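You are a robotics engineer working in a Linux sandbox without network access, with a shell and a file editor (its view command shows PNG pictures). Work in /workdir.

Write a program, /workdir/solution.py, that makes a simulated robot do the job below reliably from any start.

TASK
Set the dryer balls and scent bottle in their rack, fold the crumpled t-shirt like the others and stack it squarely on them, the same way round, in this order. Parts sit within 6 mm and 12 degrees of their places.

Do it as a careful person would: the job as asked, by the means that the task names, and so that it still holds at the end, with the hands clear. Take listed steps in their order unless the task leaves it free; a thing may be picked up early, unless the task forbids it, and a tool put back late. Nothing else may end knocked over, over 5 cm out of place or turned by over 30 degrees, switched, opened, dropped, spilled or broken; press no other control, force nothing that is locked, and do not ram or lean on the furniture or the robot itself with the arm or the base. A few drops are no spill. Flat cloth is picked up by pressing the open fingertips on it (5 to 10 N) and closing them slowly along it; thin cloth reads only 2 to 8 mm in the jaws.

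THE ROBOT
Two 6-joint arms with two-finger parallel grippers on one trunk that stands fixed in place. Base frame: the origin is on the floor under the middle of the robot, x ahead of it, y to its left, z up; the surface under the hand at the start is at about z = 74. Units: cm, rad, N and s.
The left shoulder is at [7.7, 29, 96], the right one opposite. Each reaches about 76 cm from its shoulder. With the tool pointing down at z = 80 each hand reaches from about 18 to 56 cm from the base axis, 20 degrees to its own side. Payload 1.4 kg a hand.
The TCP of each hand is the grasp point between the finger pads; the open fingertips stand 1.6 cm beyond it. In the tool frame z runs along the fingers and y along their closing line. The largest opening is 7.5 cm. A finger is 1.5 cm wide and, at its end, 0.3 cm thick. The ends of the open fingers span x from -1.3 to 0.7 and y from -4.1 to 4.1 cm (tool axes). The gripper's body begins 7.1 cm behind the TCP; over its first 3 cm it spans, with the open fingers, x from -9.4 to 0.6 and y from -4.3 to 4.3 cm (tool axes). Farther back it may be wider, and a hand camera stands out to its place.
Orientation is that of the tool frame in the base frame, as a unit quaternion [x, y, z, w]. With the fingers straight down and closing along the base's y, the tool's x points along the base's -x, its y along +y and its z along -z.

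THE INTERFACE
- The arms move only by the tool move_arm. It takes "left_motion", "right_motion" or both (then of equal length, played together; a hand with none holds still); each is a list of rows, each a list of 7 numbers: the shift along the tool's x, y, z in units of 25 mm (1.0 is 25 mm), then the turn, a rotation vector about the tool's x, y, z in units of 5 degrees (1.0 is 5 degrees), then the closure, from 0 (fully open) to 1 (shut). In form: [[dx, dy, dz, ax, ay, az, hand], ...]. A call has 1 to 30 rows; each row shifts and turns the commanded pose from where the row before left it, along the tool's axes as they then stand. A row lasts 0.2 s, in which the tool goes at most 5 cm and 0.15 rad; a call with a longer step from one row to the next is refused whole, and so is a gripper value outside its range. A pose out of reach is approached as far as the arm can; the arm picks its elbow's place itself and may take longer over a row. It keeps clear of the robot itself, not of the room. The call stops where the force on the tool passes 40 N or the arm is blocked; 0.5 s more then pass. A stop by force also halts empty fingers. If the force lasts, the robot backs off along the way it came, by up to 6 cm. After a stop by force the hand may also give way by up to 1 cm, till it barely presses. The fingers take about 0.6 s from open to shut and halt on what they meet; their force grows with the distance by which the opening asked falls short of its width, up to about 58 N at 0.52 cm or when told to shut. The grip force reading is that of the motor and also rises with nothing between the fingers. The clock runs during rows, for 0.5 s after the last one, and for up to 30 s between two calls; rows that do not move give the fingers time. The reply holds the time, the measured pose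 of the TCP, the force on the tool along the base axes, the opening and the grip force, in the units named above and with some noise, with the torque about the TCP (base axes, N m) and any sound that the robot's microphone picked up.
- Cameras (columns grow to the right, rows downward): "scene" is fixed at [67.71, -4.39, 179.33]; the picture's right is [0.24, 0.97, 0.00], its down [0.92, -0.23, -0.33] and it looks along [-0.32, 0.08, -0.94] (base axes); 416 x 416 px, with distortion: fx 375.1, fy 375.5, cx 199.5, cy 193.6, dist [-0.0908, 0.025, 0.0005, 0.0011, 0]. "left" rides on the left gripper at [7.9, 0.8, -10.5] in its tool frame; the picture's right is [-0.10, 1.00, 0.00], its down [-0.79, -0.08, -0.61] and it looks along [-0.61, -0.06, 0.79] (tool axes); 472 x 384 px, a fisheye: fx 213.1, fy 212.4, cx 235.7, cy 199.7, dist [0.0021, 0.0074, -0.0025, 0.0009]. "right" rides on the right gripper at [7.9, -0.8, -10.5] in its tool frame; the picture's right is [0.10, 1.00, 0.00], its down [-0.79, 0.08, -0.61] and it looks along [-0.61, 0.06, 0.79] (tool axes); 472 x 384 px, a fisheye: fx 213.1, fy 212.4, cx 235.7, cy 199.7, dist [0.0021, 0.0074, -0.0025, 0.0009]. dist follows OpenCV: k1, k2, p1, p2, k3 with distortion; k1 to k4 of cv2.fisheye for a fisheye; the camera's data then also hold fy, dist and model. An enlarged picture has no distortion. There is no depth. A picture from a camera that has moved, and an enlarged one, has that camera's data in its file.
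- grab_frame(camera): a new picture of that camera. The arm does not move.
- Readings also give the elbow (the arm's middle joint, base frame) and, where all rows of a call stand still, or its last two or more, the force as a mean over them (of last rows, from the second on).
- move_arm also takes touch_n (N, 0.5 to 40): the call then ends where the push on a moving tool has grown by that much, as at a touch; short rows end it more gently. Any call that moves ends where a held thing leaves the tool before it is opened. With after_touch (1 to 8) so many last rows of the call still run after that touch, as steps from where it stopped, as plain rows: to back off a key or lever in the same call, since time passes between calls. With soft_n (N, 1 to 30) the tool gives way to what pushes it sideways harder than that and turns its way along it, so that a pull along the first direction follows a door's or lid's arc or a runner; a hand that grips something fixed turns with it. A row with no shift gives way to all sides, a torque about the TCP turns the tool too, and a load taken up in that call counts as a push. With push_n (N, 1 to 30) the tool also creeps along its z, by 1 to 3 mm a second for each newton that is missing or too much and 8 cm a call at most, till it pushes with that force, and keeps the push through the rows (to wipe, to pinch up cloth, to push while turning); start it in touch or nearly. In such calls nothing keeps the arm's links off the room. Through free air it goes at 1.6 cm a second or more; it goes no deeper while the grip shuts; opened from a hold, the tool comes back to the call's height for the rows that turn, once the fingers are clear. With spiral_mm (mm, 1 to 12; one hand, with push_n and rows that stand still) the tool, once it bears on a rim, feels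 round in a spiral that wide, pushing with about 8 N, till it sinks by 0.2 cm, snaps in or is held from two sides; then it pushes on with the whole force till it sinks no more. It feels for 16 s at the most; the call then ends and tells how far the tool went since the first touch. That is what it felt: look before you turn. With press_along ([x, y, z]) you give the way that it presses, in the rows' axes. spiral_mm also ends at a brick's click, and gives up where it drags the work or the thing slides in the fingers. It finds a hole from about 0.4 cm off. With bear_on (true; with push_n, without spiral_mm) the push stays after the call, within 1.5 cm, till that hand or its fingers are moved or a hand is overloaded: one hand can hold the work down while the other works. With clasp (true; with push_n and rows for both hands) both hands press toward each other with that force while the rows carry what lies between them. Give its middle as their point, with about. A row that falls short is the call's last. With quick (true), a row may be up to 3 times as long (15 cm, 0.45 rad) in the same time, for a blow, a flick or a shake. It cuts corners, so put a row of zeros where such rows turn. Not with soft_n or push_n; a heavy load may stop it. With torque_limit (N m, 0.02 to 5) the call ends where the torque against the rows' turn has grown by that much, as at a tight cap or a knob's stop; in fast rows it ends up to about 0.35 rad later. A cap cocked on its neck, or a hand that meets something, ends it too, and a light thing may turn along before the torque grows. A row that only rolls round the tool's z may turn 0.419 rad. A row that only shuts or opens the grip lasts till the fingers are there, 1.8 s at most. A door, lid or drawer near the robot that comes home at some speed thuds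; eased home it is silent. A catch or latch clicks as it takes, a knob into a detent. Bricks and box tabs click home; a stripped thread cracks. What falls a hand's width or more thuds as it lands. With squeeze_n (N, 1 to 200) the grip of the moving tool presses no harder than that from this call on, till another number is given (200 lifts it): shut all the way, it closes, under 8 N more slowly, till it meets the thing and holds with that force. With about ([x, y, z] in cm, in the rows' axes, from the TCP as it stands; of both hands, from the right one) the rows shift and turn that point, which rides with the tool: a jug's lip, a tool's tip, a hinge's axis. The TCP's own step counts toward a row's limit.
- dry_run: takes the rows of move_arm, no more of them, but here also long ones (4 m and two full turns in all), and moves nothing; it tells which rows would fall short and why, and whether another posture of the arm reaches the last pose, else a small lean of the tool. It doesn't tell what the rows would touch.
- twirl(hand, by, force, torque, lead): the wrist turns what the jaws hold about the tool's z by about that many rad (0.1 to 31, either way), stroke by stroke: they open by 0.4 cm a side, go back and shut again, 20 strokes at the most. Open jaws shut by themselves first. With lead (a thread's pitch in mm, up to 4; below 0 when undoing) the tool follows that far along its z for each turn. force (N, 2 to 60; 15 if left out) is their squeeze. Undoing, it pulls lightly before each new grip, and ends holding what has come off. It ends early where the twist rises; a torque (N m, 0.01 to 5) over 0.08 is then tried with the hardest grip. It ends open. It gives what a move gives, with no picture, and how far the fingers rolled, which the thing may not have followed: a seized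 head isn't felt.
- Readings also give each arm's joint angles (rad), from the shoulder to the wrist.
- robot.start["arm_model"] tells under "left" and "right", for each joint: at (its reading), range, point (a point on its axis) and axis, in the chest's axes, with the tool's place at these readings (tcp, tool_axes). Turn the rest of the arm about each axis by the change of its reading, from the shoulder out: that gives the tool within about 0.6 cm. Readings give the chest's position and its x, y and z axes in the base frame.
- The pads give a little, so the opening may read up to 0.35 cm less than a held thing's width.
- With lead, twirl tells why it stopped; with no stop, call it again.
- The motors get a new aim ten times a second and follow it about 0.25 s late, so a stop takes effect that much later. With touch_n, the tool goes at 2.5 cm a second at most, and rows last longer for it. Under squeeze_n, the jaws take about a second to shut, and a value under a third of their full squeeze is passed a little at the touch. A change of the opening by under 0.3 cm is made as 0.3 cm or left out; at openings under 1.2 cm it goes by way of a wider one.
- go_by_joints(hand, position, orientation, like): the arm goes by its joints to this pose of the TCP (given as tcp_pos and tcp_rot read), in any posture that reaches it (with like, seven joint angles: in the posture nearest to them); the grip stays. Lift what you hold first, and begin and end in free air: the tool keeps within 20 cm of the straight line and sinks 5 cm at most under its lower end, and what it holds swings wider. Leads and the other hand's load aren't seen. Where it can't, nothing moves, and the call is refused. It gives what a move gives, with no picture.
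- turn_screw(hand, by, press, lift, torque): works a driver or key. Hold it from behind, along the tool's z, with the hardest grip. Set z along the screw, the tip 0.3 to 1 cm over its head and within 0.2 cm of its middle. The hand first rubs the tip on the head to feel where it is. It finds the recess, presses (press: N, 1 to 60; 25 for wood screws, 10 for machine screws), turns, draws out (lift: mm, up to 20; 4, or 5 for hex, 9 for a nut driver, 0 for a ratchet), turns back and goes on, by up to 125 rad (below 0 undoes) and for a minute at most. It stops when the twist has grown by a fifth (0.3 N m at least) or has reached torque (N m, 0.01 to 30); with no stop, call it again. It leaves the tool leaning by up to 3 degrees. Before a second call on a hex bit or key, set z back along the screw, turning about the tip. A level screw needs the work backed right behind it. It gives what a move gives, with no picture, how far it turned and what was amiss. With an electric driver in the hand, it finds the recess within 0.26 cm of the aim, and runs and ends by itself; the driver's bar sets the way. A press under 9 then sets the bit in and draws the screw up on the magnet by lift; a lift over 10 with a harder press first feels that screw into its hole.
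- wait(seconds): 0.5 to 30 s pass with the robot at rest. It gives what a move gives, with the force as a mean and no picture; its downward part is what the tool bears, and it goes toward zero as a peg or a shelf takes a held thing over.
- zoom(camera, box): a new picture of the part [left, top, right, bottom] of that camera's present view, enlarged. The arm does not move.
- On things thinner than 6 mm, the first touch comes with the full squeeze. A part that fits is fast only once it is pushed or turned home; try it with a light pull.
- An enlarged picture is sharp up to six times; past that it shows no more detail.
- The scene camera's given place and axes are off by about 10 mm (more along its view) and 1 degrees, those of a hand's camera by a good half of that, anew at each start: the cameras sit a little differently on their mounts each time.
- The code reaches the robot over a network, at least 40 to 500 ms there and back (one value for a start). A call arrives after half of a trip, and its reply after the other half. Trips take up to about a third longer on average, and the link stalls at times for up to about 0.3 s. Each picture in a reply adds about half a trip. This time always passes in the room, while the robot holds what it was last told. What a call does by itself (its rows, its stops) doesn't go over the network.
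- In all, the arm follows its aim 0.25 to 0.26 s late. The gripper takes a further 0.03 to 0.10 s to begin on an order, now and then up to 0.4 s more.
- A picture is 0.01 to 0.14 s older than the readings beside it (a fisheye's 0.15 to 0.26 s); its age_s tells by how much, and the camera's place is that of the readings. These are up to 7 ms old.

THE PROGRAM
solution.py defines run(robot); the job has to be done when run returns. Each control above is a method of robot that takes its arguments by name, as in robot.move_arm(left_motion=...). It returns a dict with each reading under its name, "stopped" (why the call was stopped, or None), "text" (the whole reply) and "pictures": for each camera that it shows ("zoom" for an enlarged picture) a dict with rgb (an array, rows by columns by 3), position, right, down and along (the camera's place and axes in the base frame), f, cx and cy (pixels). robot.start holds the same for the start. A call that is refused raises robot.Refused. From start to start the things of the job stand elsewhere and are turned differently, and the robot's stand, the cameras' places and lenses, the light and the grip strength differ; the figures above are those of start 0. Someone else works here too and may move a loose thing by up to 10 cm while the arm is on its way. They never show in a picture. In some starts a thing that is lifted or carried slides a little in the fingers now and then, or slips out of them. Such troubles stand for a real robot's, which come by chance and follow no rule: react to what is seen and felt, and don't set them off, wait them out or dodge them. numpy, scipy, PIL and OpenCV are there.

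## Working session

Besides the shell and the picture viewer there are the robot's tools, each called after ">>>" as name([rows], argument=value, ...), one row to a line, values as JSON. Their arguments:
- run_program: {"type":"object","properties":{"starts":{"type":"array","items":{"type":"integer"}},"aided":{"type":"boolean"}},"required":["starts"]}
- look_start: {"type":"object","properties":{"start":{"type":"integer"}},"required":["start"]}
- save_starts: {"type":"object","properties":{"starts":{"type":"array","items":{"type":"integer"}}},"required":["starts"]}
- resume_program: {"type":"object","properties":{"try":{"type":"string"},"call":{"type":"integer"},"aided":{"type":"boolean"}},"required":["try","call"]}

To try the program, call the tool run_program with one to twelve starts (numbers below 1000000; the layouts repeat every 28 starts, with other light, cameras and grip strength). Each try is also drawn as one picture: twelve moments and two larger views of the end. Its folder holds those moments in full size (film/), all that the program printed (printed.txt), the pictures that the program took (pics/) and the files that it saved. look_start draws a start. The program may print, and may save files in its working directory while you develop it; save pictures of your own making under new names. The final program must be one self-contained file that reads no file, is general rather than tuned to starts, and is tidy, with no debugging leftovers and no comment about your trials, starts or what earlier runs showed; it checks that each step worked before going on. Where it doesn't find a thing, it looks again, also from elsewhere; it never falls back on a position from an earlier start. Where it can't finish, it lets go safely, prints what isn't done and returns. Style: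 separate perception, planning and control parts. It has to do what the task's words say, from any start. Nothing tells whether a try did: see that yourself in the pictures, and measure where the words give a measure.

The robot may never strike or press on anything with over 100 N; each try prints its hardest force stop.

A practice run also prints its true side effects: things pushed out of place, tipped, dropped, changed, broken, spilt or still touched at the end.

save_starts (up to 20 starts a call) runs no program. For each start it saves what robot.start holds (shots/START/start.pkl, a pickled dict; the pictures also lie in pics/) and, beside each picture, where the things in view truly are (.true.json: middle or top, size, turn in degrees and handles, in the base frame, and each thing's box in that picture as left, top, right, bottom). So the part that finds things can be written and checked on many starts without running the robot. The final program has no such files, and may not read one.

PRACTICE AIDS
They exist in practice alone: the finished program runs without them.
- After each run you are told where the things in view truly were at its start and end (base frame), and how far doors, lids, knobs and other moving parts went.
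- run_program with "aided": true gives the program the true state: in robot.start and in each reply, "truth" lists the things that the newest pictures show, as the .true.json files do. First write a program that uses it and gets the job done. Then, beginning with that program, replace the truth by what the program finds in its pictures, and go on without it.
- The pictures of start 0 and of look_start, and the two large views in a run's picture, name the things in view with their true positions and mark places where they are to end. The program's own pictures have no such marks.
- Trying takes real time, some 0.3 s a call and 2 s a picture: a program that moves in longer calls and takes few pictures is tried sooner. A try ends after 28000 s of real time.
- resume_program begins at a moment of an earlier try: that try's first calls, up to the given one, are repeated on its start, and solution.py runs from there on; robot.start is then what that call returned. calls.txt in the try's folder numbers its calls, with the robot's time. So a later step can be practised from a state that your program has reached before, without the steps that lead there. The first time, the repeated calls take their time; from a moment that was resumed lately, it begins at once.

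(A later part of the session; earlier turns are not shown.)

```bash
cd /workdir; ls; ls src dev; wc -l src/*; cat src/h_fold.py
```

```text
__pycache__
dev
pics
runs
shots
solution.py
src
start0
view
dev:
build.sh
c.sh
cam.py
d1.py
ds.pkl
ds.py
ds2.py
e1.py
e2.py
e3.py
e_tmp.py
ed.py
hv.py
judge.py
kin.py
last.sh
lay.py
lib.py
m.py
mk.sh
mock.py
multi.py
p1.py
p2.py
p3.py
p4.py
p5.py
p6.py
p7.py
pf.py
r.sh
resume.sh
show.py
sp.py
spy.py
st.py
strips.py
sv.py
t1.py
t10.py
t11.py
t12.py
t13.py
t14.py
t15.py
t16.py
t17.py
t18.py
t19.py
t2.py
t20.py
t21.py
t22.py
t23.py
t24.py
t25.py
t26.py
t27.py
t28.py
t29.py
t3.py
t30.py
t31.py
t32.py
t33.py
t34.py
t35.py
t36.py
t37.py
t38.py
t39.py
t4.py
t40.py
t41.py
t42.py
t43.py
t44.py
t45.py
t46.py
t5.py
t6.py
t7.py
t8.py
t9.py
t_tip.py
v.py
x1.py
x_arc.py
x_balls.py
x_base.py
x_bottle.py
x_fall.py
x_half2.py
x_half3.py
x_lay2.py
x_lay3.py
x_pile.py
x_press.py
x_probe.py
x_probe2.py
x_probe3.py
x_resume.py
x_side.py
x_strip.py
x_two.py

src:
a_head.py
b_see.py
b_see_cloth.py
c_eyes.py
d_plan.py
e_plan_cloth.py
f_control.py
g_job.py
h_fold.py
z_run.py
   221 src/a_head.py
   467 src/b_see.py
   284 src/b_see_cloth.py
    43 src/c_eyes.py
   236 src/d_plan.py
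   275 src/e_plan_cloth.py
   156 src/f_control.py
   544 src/g_job.py
   461 src/h_fold.py
    13 src/z_run.py
  2700 total
CLOTH_FORCE, CLOTH_THICKNESS = 40.0, 0.1
HEM_WIDTH, SHOULDER_WIDTH, WIDEST_STRIP, FOLDED_LENGTH = 16.8, 17.2, 20.6, 22.3
ROUNDS = 7
HEAP_AREA, HEAP_DIRECTIONS = 450.0, (125.0, 192.0)


class ClothHands:
    """Pinches cloth that the scene camera has shown, carries it and lets it go."""

    def __init__(self, place):
        self.place, self.arms, self.eyes = place, place.arms, place.eyes
        self.offsets, self.held, self.caution = {hand: [] for hand in SIDE}, {}, 0.6

    def offset(self, hand, point):
        """By how much the arm's readings differ from the scene camera's view near a point, as learned at the pinches."""
        known = self.offsets[hand] + [(point + (60.0, 0.0, 0.0), np.zeros(3))]
        weights = [0.7 ** (len(known) - k) / (length((point - spot)[:2]) + 2.0) ** 3 for k, (spot, _) in enumerate(known)]
        return np.average([offset for _, offset in known], axis=0, weights=weights)

    def plan(self, options, waypoints):
        """The score, the pinches and the paths of the best carry that the robot allows."""
        plans = plan_carries(options, waypoints, self.place.obstacles())
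        for margin, (score, pinches, paths) in itertools.product((self.caution + 0.7, self.caution), plans):
            read = {hand: [shifted(pose, self.offset(hand, pose.pos)) for pose in with_hops(hand, path)] for hand, path in paths.items()}
            if len(pinches) == 1 or self.arms.keep_apart(read, margin):
                if len(pinches) == 2: log('   gap %.1f margin %.1f' % (min(map(arm_gap, *read.values())), margin))  #D
                return score, pinches, paths
        return -math.inf, None, None

    def plan_alone(self, options, waypoints):
        """The pinch of the hand that follows the waypoints better."""
        return max((self.plan({hand: options[hand]}, {hand: waypoints}) for hand in options), key=first)[1]

    def sight(self, hand, shirt, spot):
        """Where a spot of the shirt lies in the arm's readings, told by the shirt's rim in the picture from above."""
        view, guess = self.eyes.hand(hand), self.offset(hand, spot) * (1, 1, 0)
        rim = shirt.rim[length(shirt.rim - spot[:2]) < 18.0]
        seen, turn, match = register(view, at(rim, CLOTH_Z) + guess, shirt.outward(rim), spot + guess,
                                     np.array([1.3, 1.3, 0.8, 0.06, 0.06, 0.05]), 0.5)
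        tip = view.tool.pos + view.tool.rot @ FINGERTIP
        log('   sight', hand, spot[:2], 'guess', guess, 'offset', tip + (seen - tip) @ turn - spot, '%.2f' % match)  #D
        if match < 0.55:
            raise Trouble("the shirt does not lie where it did")
        return tip + (seen - tip) @ turn

    def rehearse(self, shirt, paths, spots):
        """Takes the empty hands to where a carry will end, to learn how their readings differ there, and back."""
        above = {hand: raised(path[0], SAFE_Z - path[0].pos[2]) for hand, path in paths.items()}
        self.arms.travel(above)
        self.arms.move({hand: [raised(path[-1], 3.0)] for hand, path in paths.items()})
        for hand, spot in spots.items():
            with contextlib.suppress(Trouble):
                self.offsets[hand].append((spot, self.sight(hand, shirt, spot) - spot))
        self.arms.move({hand: [pose] for hand, pose in above.items()})

    def miss(self, hand, shirt, pinch):
        """The way along the table from the fingertips, which bear on it, to the spot that they are to pinch."""
        view = self.eyes.hand(hand)
        tip = view.tool.pos + view.tool.rot @ fingertip(pinch.pose.rot)
        distances = length(shirt.rim - pinch.spot[:2])
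        rim = shirt.rim[distances < distances.min() + 5.0]
        seen, _, match = register(view, tip + at(rim - pinch.spot[:2], 0.3), shirt.outward(rim), tip,
                                  np.array([0.9, 0.9, 0.15, 0.04, 0.04, 0.05]), 1.0)
        log('   miss', hand, seen - tip, '%.2f' % match, 'z %.1f' % tip[2])  #D
        return (seen - tip) * (1, 1, 0) * (match > 0.5)

    def tip(self, hand, pinch):
        pose = self.arms.pose(hand)
        return pose.pos + pose.rot @ fingertip(pinch.pose.rot)

    def touch(self, shirt, pinches, aims):
        """Brings the fingertips down on their spots. Mends the aims, which are in the arms' readings, where they miss."""
        arms, hands = self.arms, list(aims)
        for last_try in (False, False, True):
            above = {hand: arms.pose(hand).pos - self.tip(hand, pinches[hand]) + aims[hand] + 2.0 * UP for hand in hands}
            arms.shift({hand: above[hand] - arms.pose(hand).pos for hand in hands})
            arms.settle(above, 0.35, 2, (1, 1, 0))
            arms.press(hands, 2.0)
            for hand in hands[:]:
                miss, tip, spot = self.miss(hand, shirt, pinches[hand]), self.tip(hand, pinches[hand]), pinches[hand].spot
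                self.offsets[hand].append((spot, tip + miss - 0.4 * UP - spot))
                aims[hand] = at(aims[hand] + miss, min(tip[2], aims[hand][2] + 0.5))
                if length(miss) < 0.8 or last_try:
                    hands.remove(hand)
            if not hands:
                return
            self.hover(hands)

    def hover(self, hands):
        self.arms.shift({hand: (4.3 + self.arms.lag(hand)) * UP for hand in hands})

    def pinch(self, shirt, pinches, opening=3.5):
        arms = self.arms
        if not pinches:
            raise Trouble("the hands cannot reach the shirt")
        arms.park([hand for hand in SIDE if hand not in pinches])
        arms.plan_opening(pinches, opening)
        log('  pinch', {h: (p.spot[:2], int(p.yaw), p.tilt, round(float(p.score), 1)) for h, p in pinches.items()})  #D
        arms.travel({hand: shifted(pinch.pose, self.offset(hand, pinch.spot) + 4.0 * UP) for hand, pinch in pinches.items()})
        aims = {hand: self.sight(hand, shirt, pinch.spot) for hand, pinch in pinches.items()}
        self.held = dict(pinches)
        for wider in (0.5, 1.2, None):
            self.touch(shirt, pinches, aims)
            arms.shut(aims, CLOTH_FORCE)
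            log('   shut', [arms.opening(h) for h in aims])  #D
            aims = {hand: aim for hand, aim in aims.items() if arms.opening(hand) < CLOTH_THICKNESS}
            if not aims or not wider:
                break
            self.hover(aims)
            arms.plan_opening(aims, opening + wider)
            arms.move({hand: [Pose(arms.aim[hand].pos, pinches[hand].dip @ arms.aim[hand].rot)] for hand in aims})
        self.check()

    def check(self):
        for hand in self.held:
            if self.arms.opening(hand) < CLOTH_THICKNESS:
                raise Trouble(f"the {hand} hand holds no cloth")

    def carry(self, waypoints, step=3.0, settle=False):
        paths = {}
        for hand, pinch in self.held.items():
            ahead = [Waypoint(point + self.offset(hand, point), turn, lean) for point, turn, lean in waypoints[hand]]
            paths[hand] = follow(hand, pinch, ahead, np.zeros((0, 4)), NEEDED_EASINGS)[0]
            if paths[hand] is None:
                raise Trouble(f"the {hand} arm cannot carry the shirt there")
        self.arms.move(paths, step)
        if settle:
            self.arms.settle({hand: path[-1].pos for hand, path in paths.items()}, 0.45, 1, (1, 1, 0))
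        log('   carried', {h: (self.arms.pose(h).pos - p[-1].pos, self.arms.opening(h)) for h, p in paths.items()})  #D
        self.check()

    def release(self, onward=(0.0, 0.0), opening=2.7):
        """Lets go and rises; moving onward meanwhile lays the pinched edge down."""
        hands, self.held = list(self.held), {}
        if hands:
            self.arms.set_opening(hands, opening)
            self.arms.shift({hand: at(onward, 5.0) for hand in hands})

    def put_down(self, spot):
        """Ends a carry that went wrong: brings the cloth down near a free spot if it hangs high, and lets go."""
        if self.arms.unsure == set(SIDE):
            self.caution = min(self.caution + 0.4, 1.8)
        middle = np.mean([self.arms.aim[hand].pos for hand in self.held] or [np.zeros(3)], axis=0)
        try:
            if middle[2] > 90.0:
                self.arms.shift({hand: at(spot, 85.0) - middle for hand in self.held})
        except Trouble as trouble:
            print(f"Putting the shirt down: {trouble}.")
        try:
            self.release()
        except Trouble as trouble:
            print(f"Letting the shirt go: {trouble}.")


class Folding:
    """Spreads the shirt, folds it and stacks it on the pile."""

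    def __init__(self, place):
        self.place, self.arms, self.eyes, self.hands = place, place.arms, place.eyes, ClothHands(place)
        self.site = self.frame = None
        self.chance, self.leeway = np.random.default_rng(0), 0.0

    def run(self):
        """Gives what is left undone. A fold that does not come out neat is shaken out and made again."""
        place = self.place
        place.cloth = np.zeros((0, 2))
        place.find_pile()
        self.site = Site(place.table, place.rack, place.pile, self.eyes.scene())
        for count in range(ROUNDS):
            try:
                self.spread(count == 0)
                self.fold_sides()
                self.attempt("Folding the shirt in half", self.fold_in_half)
                self.attempt("Stacking the shirt", self.stack)
                return []
            except Spoiled as reason:
                print(f"Folding the shirt anew: {reason}.")
                self.leeway += 0.1
        return ["the shirt is not folded and stacked"]

    def recover(self, name, trouble):
        print(f"{name}: {trouble}.")
        self.hands.put_down(self.site.middle)

    def attempt(self, name, step, *arguments):
        for _ in range(3):
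            try:
                return step(*arguments)
            except Trouble as trouble:
                self.recover(name, trouble)
        raise Spoiled(name.lower() + " did not work")

    def edge_options(self, hand, shirt, near, inside, slack=20):
        """The pinches that take the shirt's rim near a place, so far inside it."""
        rim = shirt.nearest(near)
        outward = shirt.outward(rim)
        return pinch_options(hand, at(rim - inside * outward, TABLE_Z), angle_of(outward), slack, self.place.obstacles())

    # Spreading

    def spread(self, heaped):
        """Lays the shirt out flat and face down, with the collar toward the robot."""
        lays = []
        for count in range(20):
            mark('spread', self)  #D
            try:
                shirt = self.place.look_at_shirt()
                collar, body, misfit = find_neck(shirt)
                if collar and not shirt.face_up and misfit < 0.23 + 0.03 * len(lays):
                    self.frame = body_frame(shirt, collar)
                    if self.site.suits(self.frame) and lies_flat(shirt, self.frame, 0.9 + 0.04 * count):
                        return
                after = last(lays or [None])
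                if len(lays) < 4 and collar and misfit < (0.27 if after == "shoulders" else 0.36):
                    lays.append("shoulders")
                    if self.lay_by_shoulders(shirt, collar):
                        continue
                if len(lays) < 4 and body and after != "hem":
                    lays.append("hem")
                    if self.lay_by_hem(shirt, body):
                        continue
                lays = []
                if heaped and count < 3 and shirt.area < HEAP_AREA:
                    self.open_heap(shirt)
                elif not any(self.shake_out(shirt, pair) for pair in corner_pairs(shirt, body, self.chance)):
                    self.fetch(shirt)
            except Trouble as trouble:
                self.recover("Spreading the shirt", trouble)
        raise Spoiled("it could not be spread out")

    def open_heap(self, shirt):
        """Shakes a heap out by its corners on the near side. If the hands cannot take both, draws the left one out first."""
        corners = shirt.corners()
        pair = corners[[(corners @ unit(direction)).argmax() for direction in HEAP_DIRECTIONS]]
        if not self.shake_out(shirt, pair) and not any(self.tug(shirt, pair[0], 8.0 * unit(way)) for way in (100, 130, 70)):
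            raise Trouble("the hands cannot reach the heap")

    def fetch(self, shirt):
        """Drags a shirt that two hands cannot take toward the middle of the free table."""
        way = self.site.middle - shirt.centre + self.chance.normal(0.0, 3.0, 2)
        corners = sorted(shirt.corners(), key=lambda corner: -corner @ way)
        if not any(self.tug(shirt, corner, way * (1.0 + 6.0 / length(way))) for corner in corners):
            raise Trouble("the hands cannot reach the shirt")

    def tug(self, shirt, corner, way):
        """Draws a corner along the table with either hand. Gives whether the arms can do so."""
        waypoints = [Waypoint(at(corner + share * way, TABLE_Z + 2.0), 0.0, None) for share in (0.1, 0.5, 1.0)]
        pinches = self.hands.plan_alone({hand: self.edge_options(hand, shirt, corner, 0.9, 50) for hand in SIDE}, waypoints)
        if pinches:
            log('  tug', way)  #D
            self.hands.pinch(shirt, pinches, 3.0)
            self.hands.carry({hand: waypoints for hand in pinches})
            self.hands.release(way / length(way), 3.0)
        return bool(pinches)

    def plan_lay(self, options, goals, lay, width=None):
        """The pinches and the goal of the first lay that the arms can make."""
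        if all(options.values()):
            start, apart = bar_frame({hand: options[hand][0].spot for hand in SIDE})
            for goal in goals * int(abs(wrap(start.heading)) < 115):
                stations = hoist_stations(start, goal, lay) + lay_stations(goal, lay)
                widths = [apart] * len(HOIST) + [max(apart, width or apart)] * len(lay)
                waypoints = {hand: [bar_waypoints([station], wide, start.heading)[hand][0] for station, wide in zip(stations, widths)]
                             for hand in SIDE}
                pinches = self.hands.plan(options, waypoints)[1]
                if pinches:
                    return pinches, goal
        return None, None

    def shake_out(self, shirt, pair):
        """Lifts the shirt by two corners, draws them apart and lays it down away from the robot. Gives whether the arms can do so."""
        hands = self.hands
        options = {hand: self.edge_options(hand, shirt, corner, 0.9, 50) for hand, corner in zip(SIDE, pair)}
        pinches, goal = self.plan_lay(options, self.site.for_shaking[:2], LAY_AWAY, SHAKE_WIDTH)
        if pinches is None:
            return False
        hands.pinch(shirt, pinches, 3.0)
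        start, width = bar_frame({hand: pinch.spot for hand, pinch in pinches.items()})
        hoist = hoist_stations(start, goal, LAY_AWAY)
        hands.carry(bar_waypoints(hoist, width, start.heading), 4.0)
        while width < SHAKE_WIDTH:
            before, step = self.span(), min(7.0, SHAKE_WIDTH - width)
            hands.carry(bar_waypoints(hoist[-1:], width + step, start.heading))
            if self.span() - before < step - 2.2:
                width = self.span() - 1.0
                log('   taut at', width)  #D
                break
            width += step
        hands.carry(bar_waypoints(lay_stations(goal, LAY_AWAY), width, start.heading), 4.0)
        hands.release(opening=3.0)
        return True

    def span(self):
        return length(self.arms.pose("left").pos - self.arms.pose("right").pos)

    def lay_by_shoulders(self, shirt, collar):
        """Lays the shirt down by its shoulders, which leaves it face down. Gives whether the arms can do so."""
        options = {hand: self.edge_options(hand, shirt, spot, 0.5, 30) for hand, spot in zip(SIDE, body_spots(shirt, collar, 3.4, SHOULDER_GRIP))}
        log('  shoulder lay')  #D
        return self.lay_toward(shirt, options, LAY_TOWARD)

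    def lay_by_hem(self, shirt, body):
        """Lays the shirt down by its hem, which draws out a collar that is tucked under. Gives whether the arms can do so."""
        log('  hem lay')  #D
        for ahead, lay in ((45.0, LAY_FARTHER_TOWARD), (36.5, LAY_FARTHER_TOWARD), (36.5, LAY_TOWARD), (32.0, LAY_TOWARD)):
            options = {hand: self.edge_options(hand, shirt, spot, 0.9, 50) for hand, spot in zip(SIDE, body_spots(shirt, body, ahead, 18.0))}
            if self.lay_toward(shirt, options, lay):
                return True
        return False

    def lay_toward(self, shirt, options, lay):
        """Lifts the shirt and lays it down toward the robot, so that it trails flat behind the hands."""
        hands = self.hands
        pinches, goal = self.plan_lay(options, self.site.for_folding, lay)
        if pinches is None:
            return False
        hands.pinch(shirt, pinches)
        start, width = bar_frame({hand: pinch.spot for hand, pinch in pinches.items()})
        hands.carry(bar_waypoints(hoist_stations(start, goal, lay), width + 0.3, start.heading), 4.0)
        hands.carry(bar_waypoints(lay_stations(goal, lay), width + 0.3, start.heading))
        hands.release(-3.0 * unit(goal.heading), 3.0)
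        return True

    # Folding

    def look(self):
        shirt = self.place.look_at_shirt()
        self.frame = follow_neck(shirt, self.frame)
        log('strip', self.frame.origin, *np.array([shirt.sides(self.frame, a) for a in (5, 11, 17, 23, 29, 35, 41)]).T, ts())  #D
        ahead = self.frame.local(shirt.rim)[:, 0]
        if abs(ahead.min()) > 3.5 or abs(ahead.max() - SHIRT_LENGTH - 1.5) > 4.0:
            raise Spoiled("it does not lie stretched out")
        return shirt

    def fold_flap(self, shirt, grip, side, width, stations, lift, drop):
        """Turns the cloth at a place over, so that the shirt gets this width at the stations along its axis.

        The hand stops short, and goes on by what the scene camera shows of the crease. Gives whether a hand can do so."""
        frame, hands = self.frame, self.hands
        other = np.mean([abs(shirt.sides(frame, ahead)[int(side < 0)]) for ahead in stations])
        crease = side * (width / 2 + np.clip(width / 2 - other, -0.7, 0.7) * (other < width / 2 + 2.5))
        held = np.array([grip[0], 2 * crease - grip[1] + 1.5 * side])
        waypoints = flap_waypoints(frame.world(grip), frame.world(held), lift, drop)
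        height = waypoints[-1].point[2]
        options = {hand: pinch_options(hand, at(frame.world(grip), TABLE_Z), frame.heading + 90 * side, 30, self.place.obstacles())
                   for hand in SIDE}
        pinches = hands.plan_alone(options, waypoints + [Waypoint(at(frame.world(held - (0.0, 3.0 * side)), height), 0.0, None)])
        if pinches is None:
            return False
        hands.pinch(shirt, pinches)
        for _ in range(4):
            hands.carry({hand: waypoints for hand in pinches}, 2.0, settle=True)
            view = self.eyes.zoom(frame.world((np.mean(stations), crease)), 16.0)
            points = find_crease(view, frame, stations, side)
            log('   crease %.1f' % crease, 'held', held, points[:, 0].astype(int), points[:, 1])  #D
            pull = crease_pull(points, held, crease) if len(points) else np.array([0.0, 2 * crease - grip[1] - held[1]])
            if abs(pull[0]) < 1.2 and pull[1] * side > -0.6:
                break
            held = np.clip(held + pull, (grip[0] - 5.0, -9.0), (grip[0] + 3.0, 9.0))
            waypoints = [Waypoint(at(frame.world(held), height), 0.0, None)]
        hands.release(-1.0 * side * frame.axes[1])
        return True

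    def fold_hem_corner(self, side):
        shirt = self.look()
        for ahead in shirt.end(self.frame, side * 12.0) - np.array([5.5, 7.5, 9.5]):
            grip = (ahead, shirt.sides(self.frame, ahead)[int(side > 0)] - side)
            if self.fold_flap(shirt, grip, side, HEM_WIDTH, ahead + np.arange(-3.0, 3.1, 1.5), 4.5, 1.2):
                return
        raise Trouble("the hands cannot reach the hem")

    def fold_sleeve(self, side):
        shirt = self.look()
        rim = self.frame.local(shirt.rim)
        outermost = rim[side * rim[:, 1] > (side * rim[:, 1]).max() - 1.0].mean(axis=0)
        if not self.fold_flap(shirt, outermost - (0.0, 0.6 * side), side, SHOULDER_WIDTH, np.arange(6.0, 21.0, 2.0), 7.0, 1.5):
            raise Trouble("the hands cannot reach the sleeve")

    def tidy_strip(self):
        """Folds in what still sticks out at the sides. Gives the strip."""
        for last_look in (False, False, False, True):
            shirt = self.look()
            self.frame = body_frame(shirt, self.frame)
            rim = self.frame.local(shirt.rim)
            log('   width %.1f %.1f' % (rim[:, 1].min(), rim[:, 1].max()))  #D
            if np.ptp(rim[:, 1]) < WIDEST_STRIP + self.leeway:
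                return shirt
            side = np.sign(rim[np.abs(rim[:, 1]).argmax(), 1])
            tip = rim[side * rim[:, 1] > (side * rim[:, 1]).max() - 0.5]
            tip = tip[len(tip) // 2] - (0.0, 0.6 * side)
            stations = np.clip(tip[0], 8.0, SHIRT_LENGTH - 4.0) + np.arange(-3.0, 3.1, 1.5)
            if last_look or not self.fold_flap(shirt, tip, side, SHOULDER_WIDTH, stations, 4.5, 1.5):
                raise Spoiled("it is too wide")

    def fold_sides(self):
        mark('sides', self)  #D
        for step, side in itertools.product((self.fold_hem_corner, self.fold_sleeve), (1, -1)):
            self.attempt("Folding a side in", step, side)

    def fold_in_half(self):
        """Lifts the neck, which draws the hem nearer, and lays it just beyond the hem."""
        mark('half', self)  #D
        hands, shirt, frame = self.hands, self.tidy_strip(), self.frame
        strip = np.mean([shirt.end(frame, across) for across in (-6.0, 0.0, 6.0)])
        backward = Frame(frame.origin, frame.heading + 180)
        spots = {hand: at(frame.world((0.5 - shirt.end(backward, -side * NECK_GRIP), side * NECK_GRIP)), TABLE_Z)
                 for hand, side in SIDE.items()}
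        options = {hand: pinch_options(hand, spots[hand], backward.heading - 10 * side, 20, self.place.obstacles())
                   for hand, side in SIDE.items()}
        waypoints = neck_waypoints(frame, NECK_LIFT + half_fold_stations(strip - 12.0))
        _, pinches, paths = hands.plan(options, waypoints)
        log('   half', frame.origin, '%.1f strip %.1f' % (frame.heading, strip), spots)  #D
        if pinches:
            hands.rehearse(shirt, paths, {hand: at(waypoints[hand][-1].point, TABLE_Z) for hand in SIDE})
        hands.pinch(shirt, pinches)
        hands.carry(neck_waypoints(frame, NECK_LIFT))
        middle = frame.world((22.0, 0.0))
        lying = find_shirt(self.eyes.zoom(middle, 24.0), middle, 26.0, self.place.pile)
        if lying is None:
            raise Trouble("the hem is not seen")
        hem = np.mean([lying.end(frame, across) for across in (-6.0, 0.0, 6.0)])
        aside = np.mean([lying.sides(frame, hem - back) for back in (3.0, 5.0, 7.0)])
        log('   hem %.1f aside %.1f' % (hem, aside), ts())  #D
        frame = Frame(frame.world((0.0, np.clip(aside, -2.0, 2.0))), frame.heading)
        beyond = np.clip(2 * FOLDED_LENGTH - strip - 3.0, 0.0, 2.5)
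        hands.carry(neck_waypoints(frame, half_fold_stations(hem + beyond)), settle=True)
        hands.release(2.0 * unit(frame.heading), 2.3)
        self.frame = Frame(frame.world((hem - 9.0, 0.0)), frame.heading)

    # Stacking

    def stack(self):
        mark('stack', self)  #D
        place, hands = self.place, self.hands
        shirt = place.look_at_shirt()
        package, size = find_package(shirt, self.frame.heading)
        faults = [fault for fault, excess in package_faults(shirt, package, size).items() if excess > self.leeway]
        log('package', package.origin, '%.1f' % package.heading, 'size', size, 'fill %.2f' % (shirt.area / size.prod()), ts())  #D
        if faults:
            raise Spoiled(", ".join(faults))
        place.look_at_pile(17.0)
        lookout_pose = self.arms.aim["right"]
        rim = package.local(shirt.rim)
        grip = rim[(rim @ (1.0, 1.0)).argmin()] + (1.5, 1.5)
        log('   grip', grip)  #D
        waypoints = {"right": square_drag(package, grip, place.pile)}
        options = pinch_options("right", at(package.world(grip), TABLE_Z), package.heading + angle_of(grip), 10, place.obstacles())
        self.eyes.zoom(place.pile.origin, 19.0)  #D
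        hands.pinch(shirt, hands.plan({"right": options}, waypoints)[1], 4.5)
        hands.offsets["right"].append((at(place.pile.origin, TABLE_Z), np.zeros(3)))
        hands.carry(waypoints, settle=True)
        self.arms.shift({"right": -1.0 * UP})
        self.eyes.zoom(place.pile.origin, 19.0); log('held', te())  #D
        hands.release(opening=3.7)
        mark('stacked', self)  #D
        self.arms.travel({"right": lookout_pose})
        self.eyes.hand("right"); log('over', te())  #D
        self.arms.park()
        self.eyes.zoom(place.pile.origin, 19.0); log('end', te())  #D
```

```bash
cd /workdir; cat src/e_plan_cloth.py
```

```text
PINCH_TILTS = (0, 12, -12, 24, -24, 31, -31, 38, -38, 41)
PLANNED_EASINGS = easings(range(-20, 101, 4), (0, 12, 24), (0.0,))
NEEDED_EASINGS = easings(range(-20, 101, 4), (0, 12, 24, 36), (0.0, 1.5, -1.5, 3.0, -3.0, 5.0, -5.0))
DIP = 5.0
HANG_Z = 116.0
HOIST = ((84.0, 0.1, 0.03), (94.0, 0.45, 0.15), (104.0, 0.8, 0.3), (113.0, 1.0, 0.45), (HANG_Z, 1.0, 0.6), (HANG_Z, 1.0, 1.0))
LAY_AWAY = ((-35.0, 110.5, 0), (-20.0, 88.5, 0), (-8.0, 79.7, 0), (0.0, 77.8, 0))
LAY_TOWARD = ((43.5, 112.0, 0), (34.5, 100.0, 0), (24.0, 90.0, 20), (11.5, 80.0, 25), (3.0, 75.5, 25))
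LAY_FARTHER_TOWARD = LAY_TOWARD + ((-1.0, 75.5, 10),)
NECK_LIFT = [(2.3, 79.0, 0.0), (0.5, 86.0, 0.3), (-0.5, 93.0, 0.3)]
SHAKE_WIDTH, SHOULDER_GRIP, NECK_GRIP = 35.0, 11.5, 7.2
CORNER_PULL = np.array([0.6, -0.8])
TRAIL, LAST_LEG, EDGE_TURN = 9.0, 20.0, 8.0

Pinch = namedtuple("Pinch", "score spot pose yaw tilt dip")
Waypoint = namedtuple("Waypoint", "point turn lean")


def fingertip(rot):
    """The point between the fingertips (tool axes) that meets the table first."""
    return FINGERTIP - (np.clip(5 * rot[2, 0], -1.0, 1.0), 0.0, 0.0)


def pinch_options(hand, spot, outward, slack, obstacles, dip=DIP):
    """The ways for a hand to pinch cloth at a spot, closing along the direction outward, give or take slack.

    The outer finger dips, so that it gets under the cloth's edge."""
    out, options = at(unit(bearing(hand, spot)), 0.0), []
    for side, turn, tilt in itertools.product((-90, 90), range(-slack, slack + 1, 10), PINCH_TILTS):
        yaw = outward + side + turn
        rot = attitude(yaw, tilt * unit(yaw) - dip * unit(outward + turn))
        pose = Pose(spot - rot @ fingertip(rot), rot)
        if all(reachable(hand, shifted(pose, shift)) for shift in (0.7 * out - 2 * UP, 4 * UP - out, 4 * UP)):
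            room = min(clearance(pose, 4.0, obstacles), 1.0)
            ease = 0.00035 * tilt ** 2 + 0.1 * max(0, tilt - 38) + 0.0006 * turn ** 2 + 0.001 * abs(wrap(yaw - bearing(hand, spot)))
            options += [Pinch(room - ease, spot, pose, yaw, tilt, turn_about(at(0.07 * unit(outward + turn + 90), 0.0)))] * int(room > -1.0)
    return options


def follow(hand, pinch, waypoints, obstacles, ways=PLANNED_EASINGS):
    """The poses that lead the pinched cloth through the waypoints, or None, and the mean strain of their easing.

    A waypoint without a lean keeps the tilt of the pinch; a lean that cannot be had is lessened."""
    found = []
    for point, turn, lean in waypoints:
        yaw = pinch.yaw + turn
        lean = pinch.tilt * unit(yaw) if lean is None else lean
        leans = [lean] + [0.5 * lean, 0.0 * lean] * bool(lean.any())
        poses = ((strain + 15.0 * k, pose) for k, lean in enumerate(leans)
                 for strain, pose in eased(hand, point, yaw, lean, fingertip(pinch.pose.rot), ways))
        found.append(next(((strain, pose) for strain, pose in poses
                           if reachable(hand, pose, 0.05) and clearance(pose, 0.0, obstacles) > 0.5), None))
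        if found[-1] is None:
            return None, math.inf
    return list(map(last, found)), np.mean(list(map(first, found)))


def carries(hand, options, waypoints, obstacles):
    """Scores, pinches and paths for the best of a hand's pinches with which it can follow its waypoints."""
    found = []
    for pinch in sorted(options, key=first, reverse=True)[:70]:
        poses, strain = follow(hand, pinch, waypoints, obstacles - (0.0, 0.0, 0.0, 1.0))
        if poses:
            found.append((pinch.score - 0.01 * strain, pinch, [pinch.pose] + poses))
    return found


def with_hops(hand, path):
    """A path that begins with each hand rising in its turn, as one does to pinch anew."""
    return [raised(path[0], 5.0 * (hand == rising)) for rising in SIDE] + path


def plan_carries(options, waypoints, obstacles, count=6):
    """The best choices of a pinch for each hand, as scores, pinches and paths. Two arms had better keep apart."""
    hands = list(options)
    found = [carries(hand, options[hand], waypoints[hand], obstacles) for hand in hands] if all(options.values()) else [[]]
    if not all(found):
        return []
    scores = sum(np.ix_(*(list(map(first, choices)) for choices in found)))
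    if len(hands) == 2:
        a, b = (np.array([[np.column_stack(arm_balls(hand, pose, HAND_CORNERS)) for pose in with_hops(hand, path)] for _, _, path in choices])
                for hand, choices in zip(hands, found))
        gaps = np.array([(length(one[:, :, None, :3] - b[:, :, None, :, :3]) - one[:, :, None, 3] - b[:, :, None, :, 3])
                         .min(axis=(1, 2, 3)) for one in a])
        scores = scores + 0.3 * np.minimum(gaps, 4.5) + 0.05 * np.minimum(gaps, 8.0)
    best = zip(*np.unravel_index(np.argsort(-scores, axis=None)[:3 * count:3], scores.shape))
    return [(scores[index], *({hand: choices[k][part] for hand, choices, k in zip(hands, found, index)} for part in (1, 2)))
            for index in best]


def bar_frame(spots):
    """The frame between two pinched spots, with the left hand's on its left, and their distance."""
    way = (spots["left"] - spots["right"])[:2]
    return Frame((spots["left"] + spots["right"]) / 2, angle_of(way) - 90), length(way)


def bar_waypoints(stations, width, heading):
    """Both hands' waypoints for stations of frame, height and lean, from pinches made with the bar at this heading.

    On a short bar the hands lean apart."""
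    splay = np.interp(width, (24.0, 32.0), (20.0, 0.0))
    return {hand: [Waypoint(at(frame.world((0.0, side * width / 2)), z), wrap(frame.heading - heading), (lean, -side * splay) @ frame.axes)
                   for frame, z, lean in stations] for hand, side in SIDE.items()}


def hoist_stations(start, goal, lay):
    """Stations that lift the bar from its start to where a lay into the goal frame begins."""
    way, turn = goal.world((lay[0][0], 0.0)) - start.origin, wrap(goal.heading - start.heading)
    return [(Frame(start.origin + moved * way, start.heading + turned * turn), z, 0) for z, turned, moved in HOIST]


def lay_stations(goal, lay):
    return [(Frame(goal.world((ahead, 0.0)), goal.heading), z, lean) for ahead, z, lean in lay]


def body_spots(shirt, body, ahead, across):
    """The places of the rim nearest to a point of the body and to its mirror image.

    The first is on the side that the left hand takes to lay the shirt face down."""
    face = -1.0 if shirt.face_up else 1.0
    return [shirt.nearest(body.world((ahead, side * across))) for side in (face, -face)]


def shoulder_spots(shirt, collar, reach):
    """The places on the shoulders that lie so far from the tips of the collar, the left hand's first."""
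    spots = []
    for side in (1.0, -1.0)[::-1 if shirt.face_up else 1]:
        tip = collar.world((0.0, 5.2 * side))
        misses = 3.0 * np.abs(length(shirt.rim - tip) - reach) + length(shirt.rim - tip - reach * unit(collar.heading + 58 * side))
        spots.append(shirt.rim[misses.argmin()])
    return spots


def corner_pairs(shirt, body, chance):
    """Pairs of corners for the left and the right hand to shake the shirt out by, the most promising first.

    A shirt whose body is known is best taken by one side."""
    sides = zip(body_spots(shirt, body, 45.0, 18.0), body_spots(shirt, body, 14.0, 26.0)) if body else []
    pairs = [side[::order] for side in sides for order in (1, -1)]
    corners = sorted(shirt.corners(), key=lambda corner: angle_of(corner - shirt.centre))
    others = [(skip + chance.uniform(0.0, 1.2) + 0.02 * (corner + corners[k - skip])[0], corner, corners[k - skip])
              for skip in (1, 2) for k, corner in enumerate(corners) if skip < len(corners)]
    pairs += [sorted(pair, key=last, reverse=True) for _, *pair in sorted(others, key=first)]
    return [pair for pair in pairs if 10.0 < length(pair[0] - pair[1]) < 42.0]


def flap_waypoints(start, end, lift, drop):
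    """An arc that turns a flap over and ends by drop above the cloth."""
    lift = min(lift, 0.42 * length(end - start))
    return [Waypoint(at(start + (end - start) * (1 - math.cos(math.pi * share)) / 2,
                        TABLE_Z + 0.6 + lift * math.sin(math.pi * share) + drop * share), 0.0, None)
            for share in (0.2, 0.4, 0.6, 0.8, 1.0)]


def crease_pull(points, held, crease):
    """How to move the held edge of a flap so that its crease, now through the points, comes to lie at this distance from the axis."""
    middle = points.mean(axis=0)
    ahead, across = (points - middle).T
    slope = ahead @ across / (ahead @ ahead + 40.0)
    now = middle[1] + slope * (held[0] - middle[0])
    return np.clip(1.7 * np.array([slope * (held[1] - now), crease - now]), (-2.5, -3.5), (2.5, 3.5))


def neck_waypoints(frame, stations):
    """Both hands' waypoints at the neck, for stations of distance along the shirt, height and share of the wrist's turn."""
    return {hand: [Waypoint(at(frame.world((ahead, side * (NECK_GRIP - 0.2))), z), 10.0 * side * share, None)
                   for ahead, z, share in stations] for hand, side in SIDE.items()}


def half_fold_stations(end):
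    """The arc that carries the raised neck over the fold, down to so far along the shirt."""
    arc = [(end - 20.5 + 20.0 * math.sin(angle), 75.5 + 18.0 * math.cos(angle), 0.3 + 0.55 * math.sin(angle))
           for angle in np.radians([10, 30, 55, 75])]
    return arc + [(end, 76.0, 1.0)]


def drag_waypoints(package, grip, pile, direction):
    """A way that draws a folded shirt by a grip at its corner onto the pile. Its last leg comes from this direction of the pile's frame.

    The hand turns as the shirt trails behind it."""
    goal = grip + CORNER_PULL
    x, y = goal + LAST_LEG * unit(direction)
    points = [at(package.world(grip), TABLE_Z + 2.0)]
    x0, y0 = pile.local(points[0])
    way = [(np.interp(across, (y + 4.0, max(y0, 30.0)), (x + 1.0, x0)), across, z)
           for across, z in ((24.0, 77.5), (16.0, 83.0), (y + 4.0, 86.5)) if across < y0 - 3.0]
    way += [(x, y, 87.0), (*(goal + 0.45 * LAST_LEG * unit(direction)), 84.0), (*goal, 80.0)]
    points += [at(pile.world(point[:2]), point[2]) for point in way]
    start = trail = package.heading + angle_of(grip)
    waypoints = [Waypoint(points[0], 0.0, np.zeros(2))]
        count = int(length(b - a) / 9.0) + 1
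        for share in np.arange(1, count + 1) / count:
            for _ in range(10):
                trail += math.degrees(math.sin(math.radians(angle_of(b - a) - trail)) * length((b - a)[:2]) / (10 * count * TRAIL))
            waypoints.append(Waypoint(a + share * (b - a), trail - start, np.zeros(2)))
    return waypoints


def square_drag(package, grip, pile):
    """The way onto the pile at whose end the shirt lies square with it, though the pile's edge turns it a little."""
    ways = [drag_waypoints(package, grip, pile, direction) for direction in range(12, 50)]
    log('   direction', 12 + np.argmin([abs(wrap(package.heading + way[-1].turn + EDGE_TURN - pile.heading)) for way in ways]))  #D
    return min(ways, key=lambda way: abs(wrap(package.heading + way[-1].turn + EDGE_TURN - pile.heading)))


class Site:
    """Chooses where on the table the shirt is laid: clear of the rack and the pile, in reach and in view."""

    def __init__(self, table, rack, pile, camera):
        self.table, self.rack, self.pile, self.camera = table, rack, pile, camera
        self.for_shaking, self.for_folding = self._best((46, 75), self._shaking_margins), self._best((20, 42), self._folding_margins)
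        self.middle = self.for_shaking[0].world((-14.0, 0.0))

    def suits(self, frame):
        """Whether a flat shirt can be folded where it lies."""
        grid = [(*f.origin, f.heading) for f in (frame, self.for_folding[0])]
        here, best = self._scores(np.array(grid), self._folding_margins)
        log('   suits %.1f %.1f' % (here, best))  #D
        return here > min(best, 0.0) - 3.5

    @staticmethod
    def _scores(grid, margins):
        """The softened least margin of each frame in a grid of x, y and heading."""
        c, s = (wave(np.radians(grid[:, 2:])) for wave in (np.cos, np.sin))

        def world(points):
            x, y = np.reshape(points, (-1, 2)).T
            return grid[:, None, :2] + np.stack([c * x - s * y, s * x + c * y], axis=-1)

        terms = np.array([term.min(axis=1) for term in margins(world)])
        return -1.5 * np.log(np.exp(-np.maximum(terms, -40) / 1.5).sum(axis=0)) - 0.015 * np.abs(wrap(grid[:, 2] - 5))

    def _best(self, x_range, margins):
        grid = np.moveaxis(np.mgrid[x_range[0]:x_range[1]:1.5, -48:20:1.5, -30:61:5], 0, -1).reshape(-1, 3)
        frames = []
        for index in np.argsort(-self._scores(grid, margins))[:600]:
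            if len(frames) < 5 and all(length((grid[index] - (*f.origin, f.heading)) * (1, 1, 0.3)) > 3.0 for f in frames):
                if not frames: log('   site', grid[index], self._scores(grid[index:index + 1], margins))  #D
                frames.append(Frame(grid[index, :2], grid[index, 2]))
        return frames

    def _room(self, points):
        return np.minimum(self.rack.distance(points, RACK_SIZE), self.pile.distance(points, PILE_SIZE)) - 1.0

    def _in_view(self, points):
        pixels = self.camera.pixels(at(points, TABLE_Z))
        return 0.3 * np.minimum(pixels, self.camera.lit.shape[::-1] - pixels).min(axis=-1) + 3.0

    def _shaking_margins(self, world):
        """For the frame in which a lay away from the robot ends."""
        cover = np.array([(x, y) for x in (-28, -19, -10, 0) for y in (-1, -0.5, 0, 0.5, 1)]) * (1, 21)
        cover[:5, 1] *= 0.55
        yield self._room(world(cover))
        yield self._in_view(world(cover))
        yield world([(-29, -8), (-29, 8)])[..., 0] - max(self.table.near + 1.0, 24.0)
        yield self.table.far - world(cover[-5:])[..., 0]
        for hand, side in SIDE.items():
            yield 67.5 - stretch(hand, world((0.0, side * SHAKE_WIDTH / 2)))
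            yield world((LAY_AWAY[0][0], side * SHAKE_WIDTH / 2))[..., 0] - 25.0

    def _folding_margins(self, world):
        """For the frame of the flat shirt."""
        cover = np.vstack([spaced(SHIRT_OUTLINE, 4.0)[0], list(itertools.product((12, 22, 32), (-8, 0, 8)))])
        yield self._room(world(cover))
        yield self._in_view(world(cover[::2]))
        yield world([(2.0, -NECK_GRIP), (2.0, NECK_GRIP)])[..., 0] - 26.0
        yield 2.0 * (world(SHOULDER_LINE)[..., 0] - self.table.near - 2.0)
        yield self.table.far - world(cover[::2])[..., 0]
        for side in (1, -1):
            flap = world([(38.0, 15.0 * side), (38.0, 0.0)])
            yield np.max([((65.5, 69.5) - stretch(hand, flap)).min(axis=1, keepdims=True) for hand in SIDE], axis=0)
        for hand, side in SIDE.items():
            yield 73.0 - stretch(hand, world((LAY_TOWARD[0][0], side * SHOULDER_GRIP)))
            yield 66.0 - stretch(hand, world([(31.0, side * NECK_GRIP), (2.0, side * NECK_GRIP)]))
```

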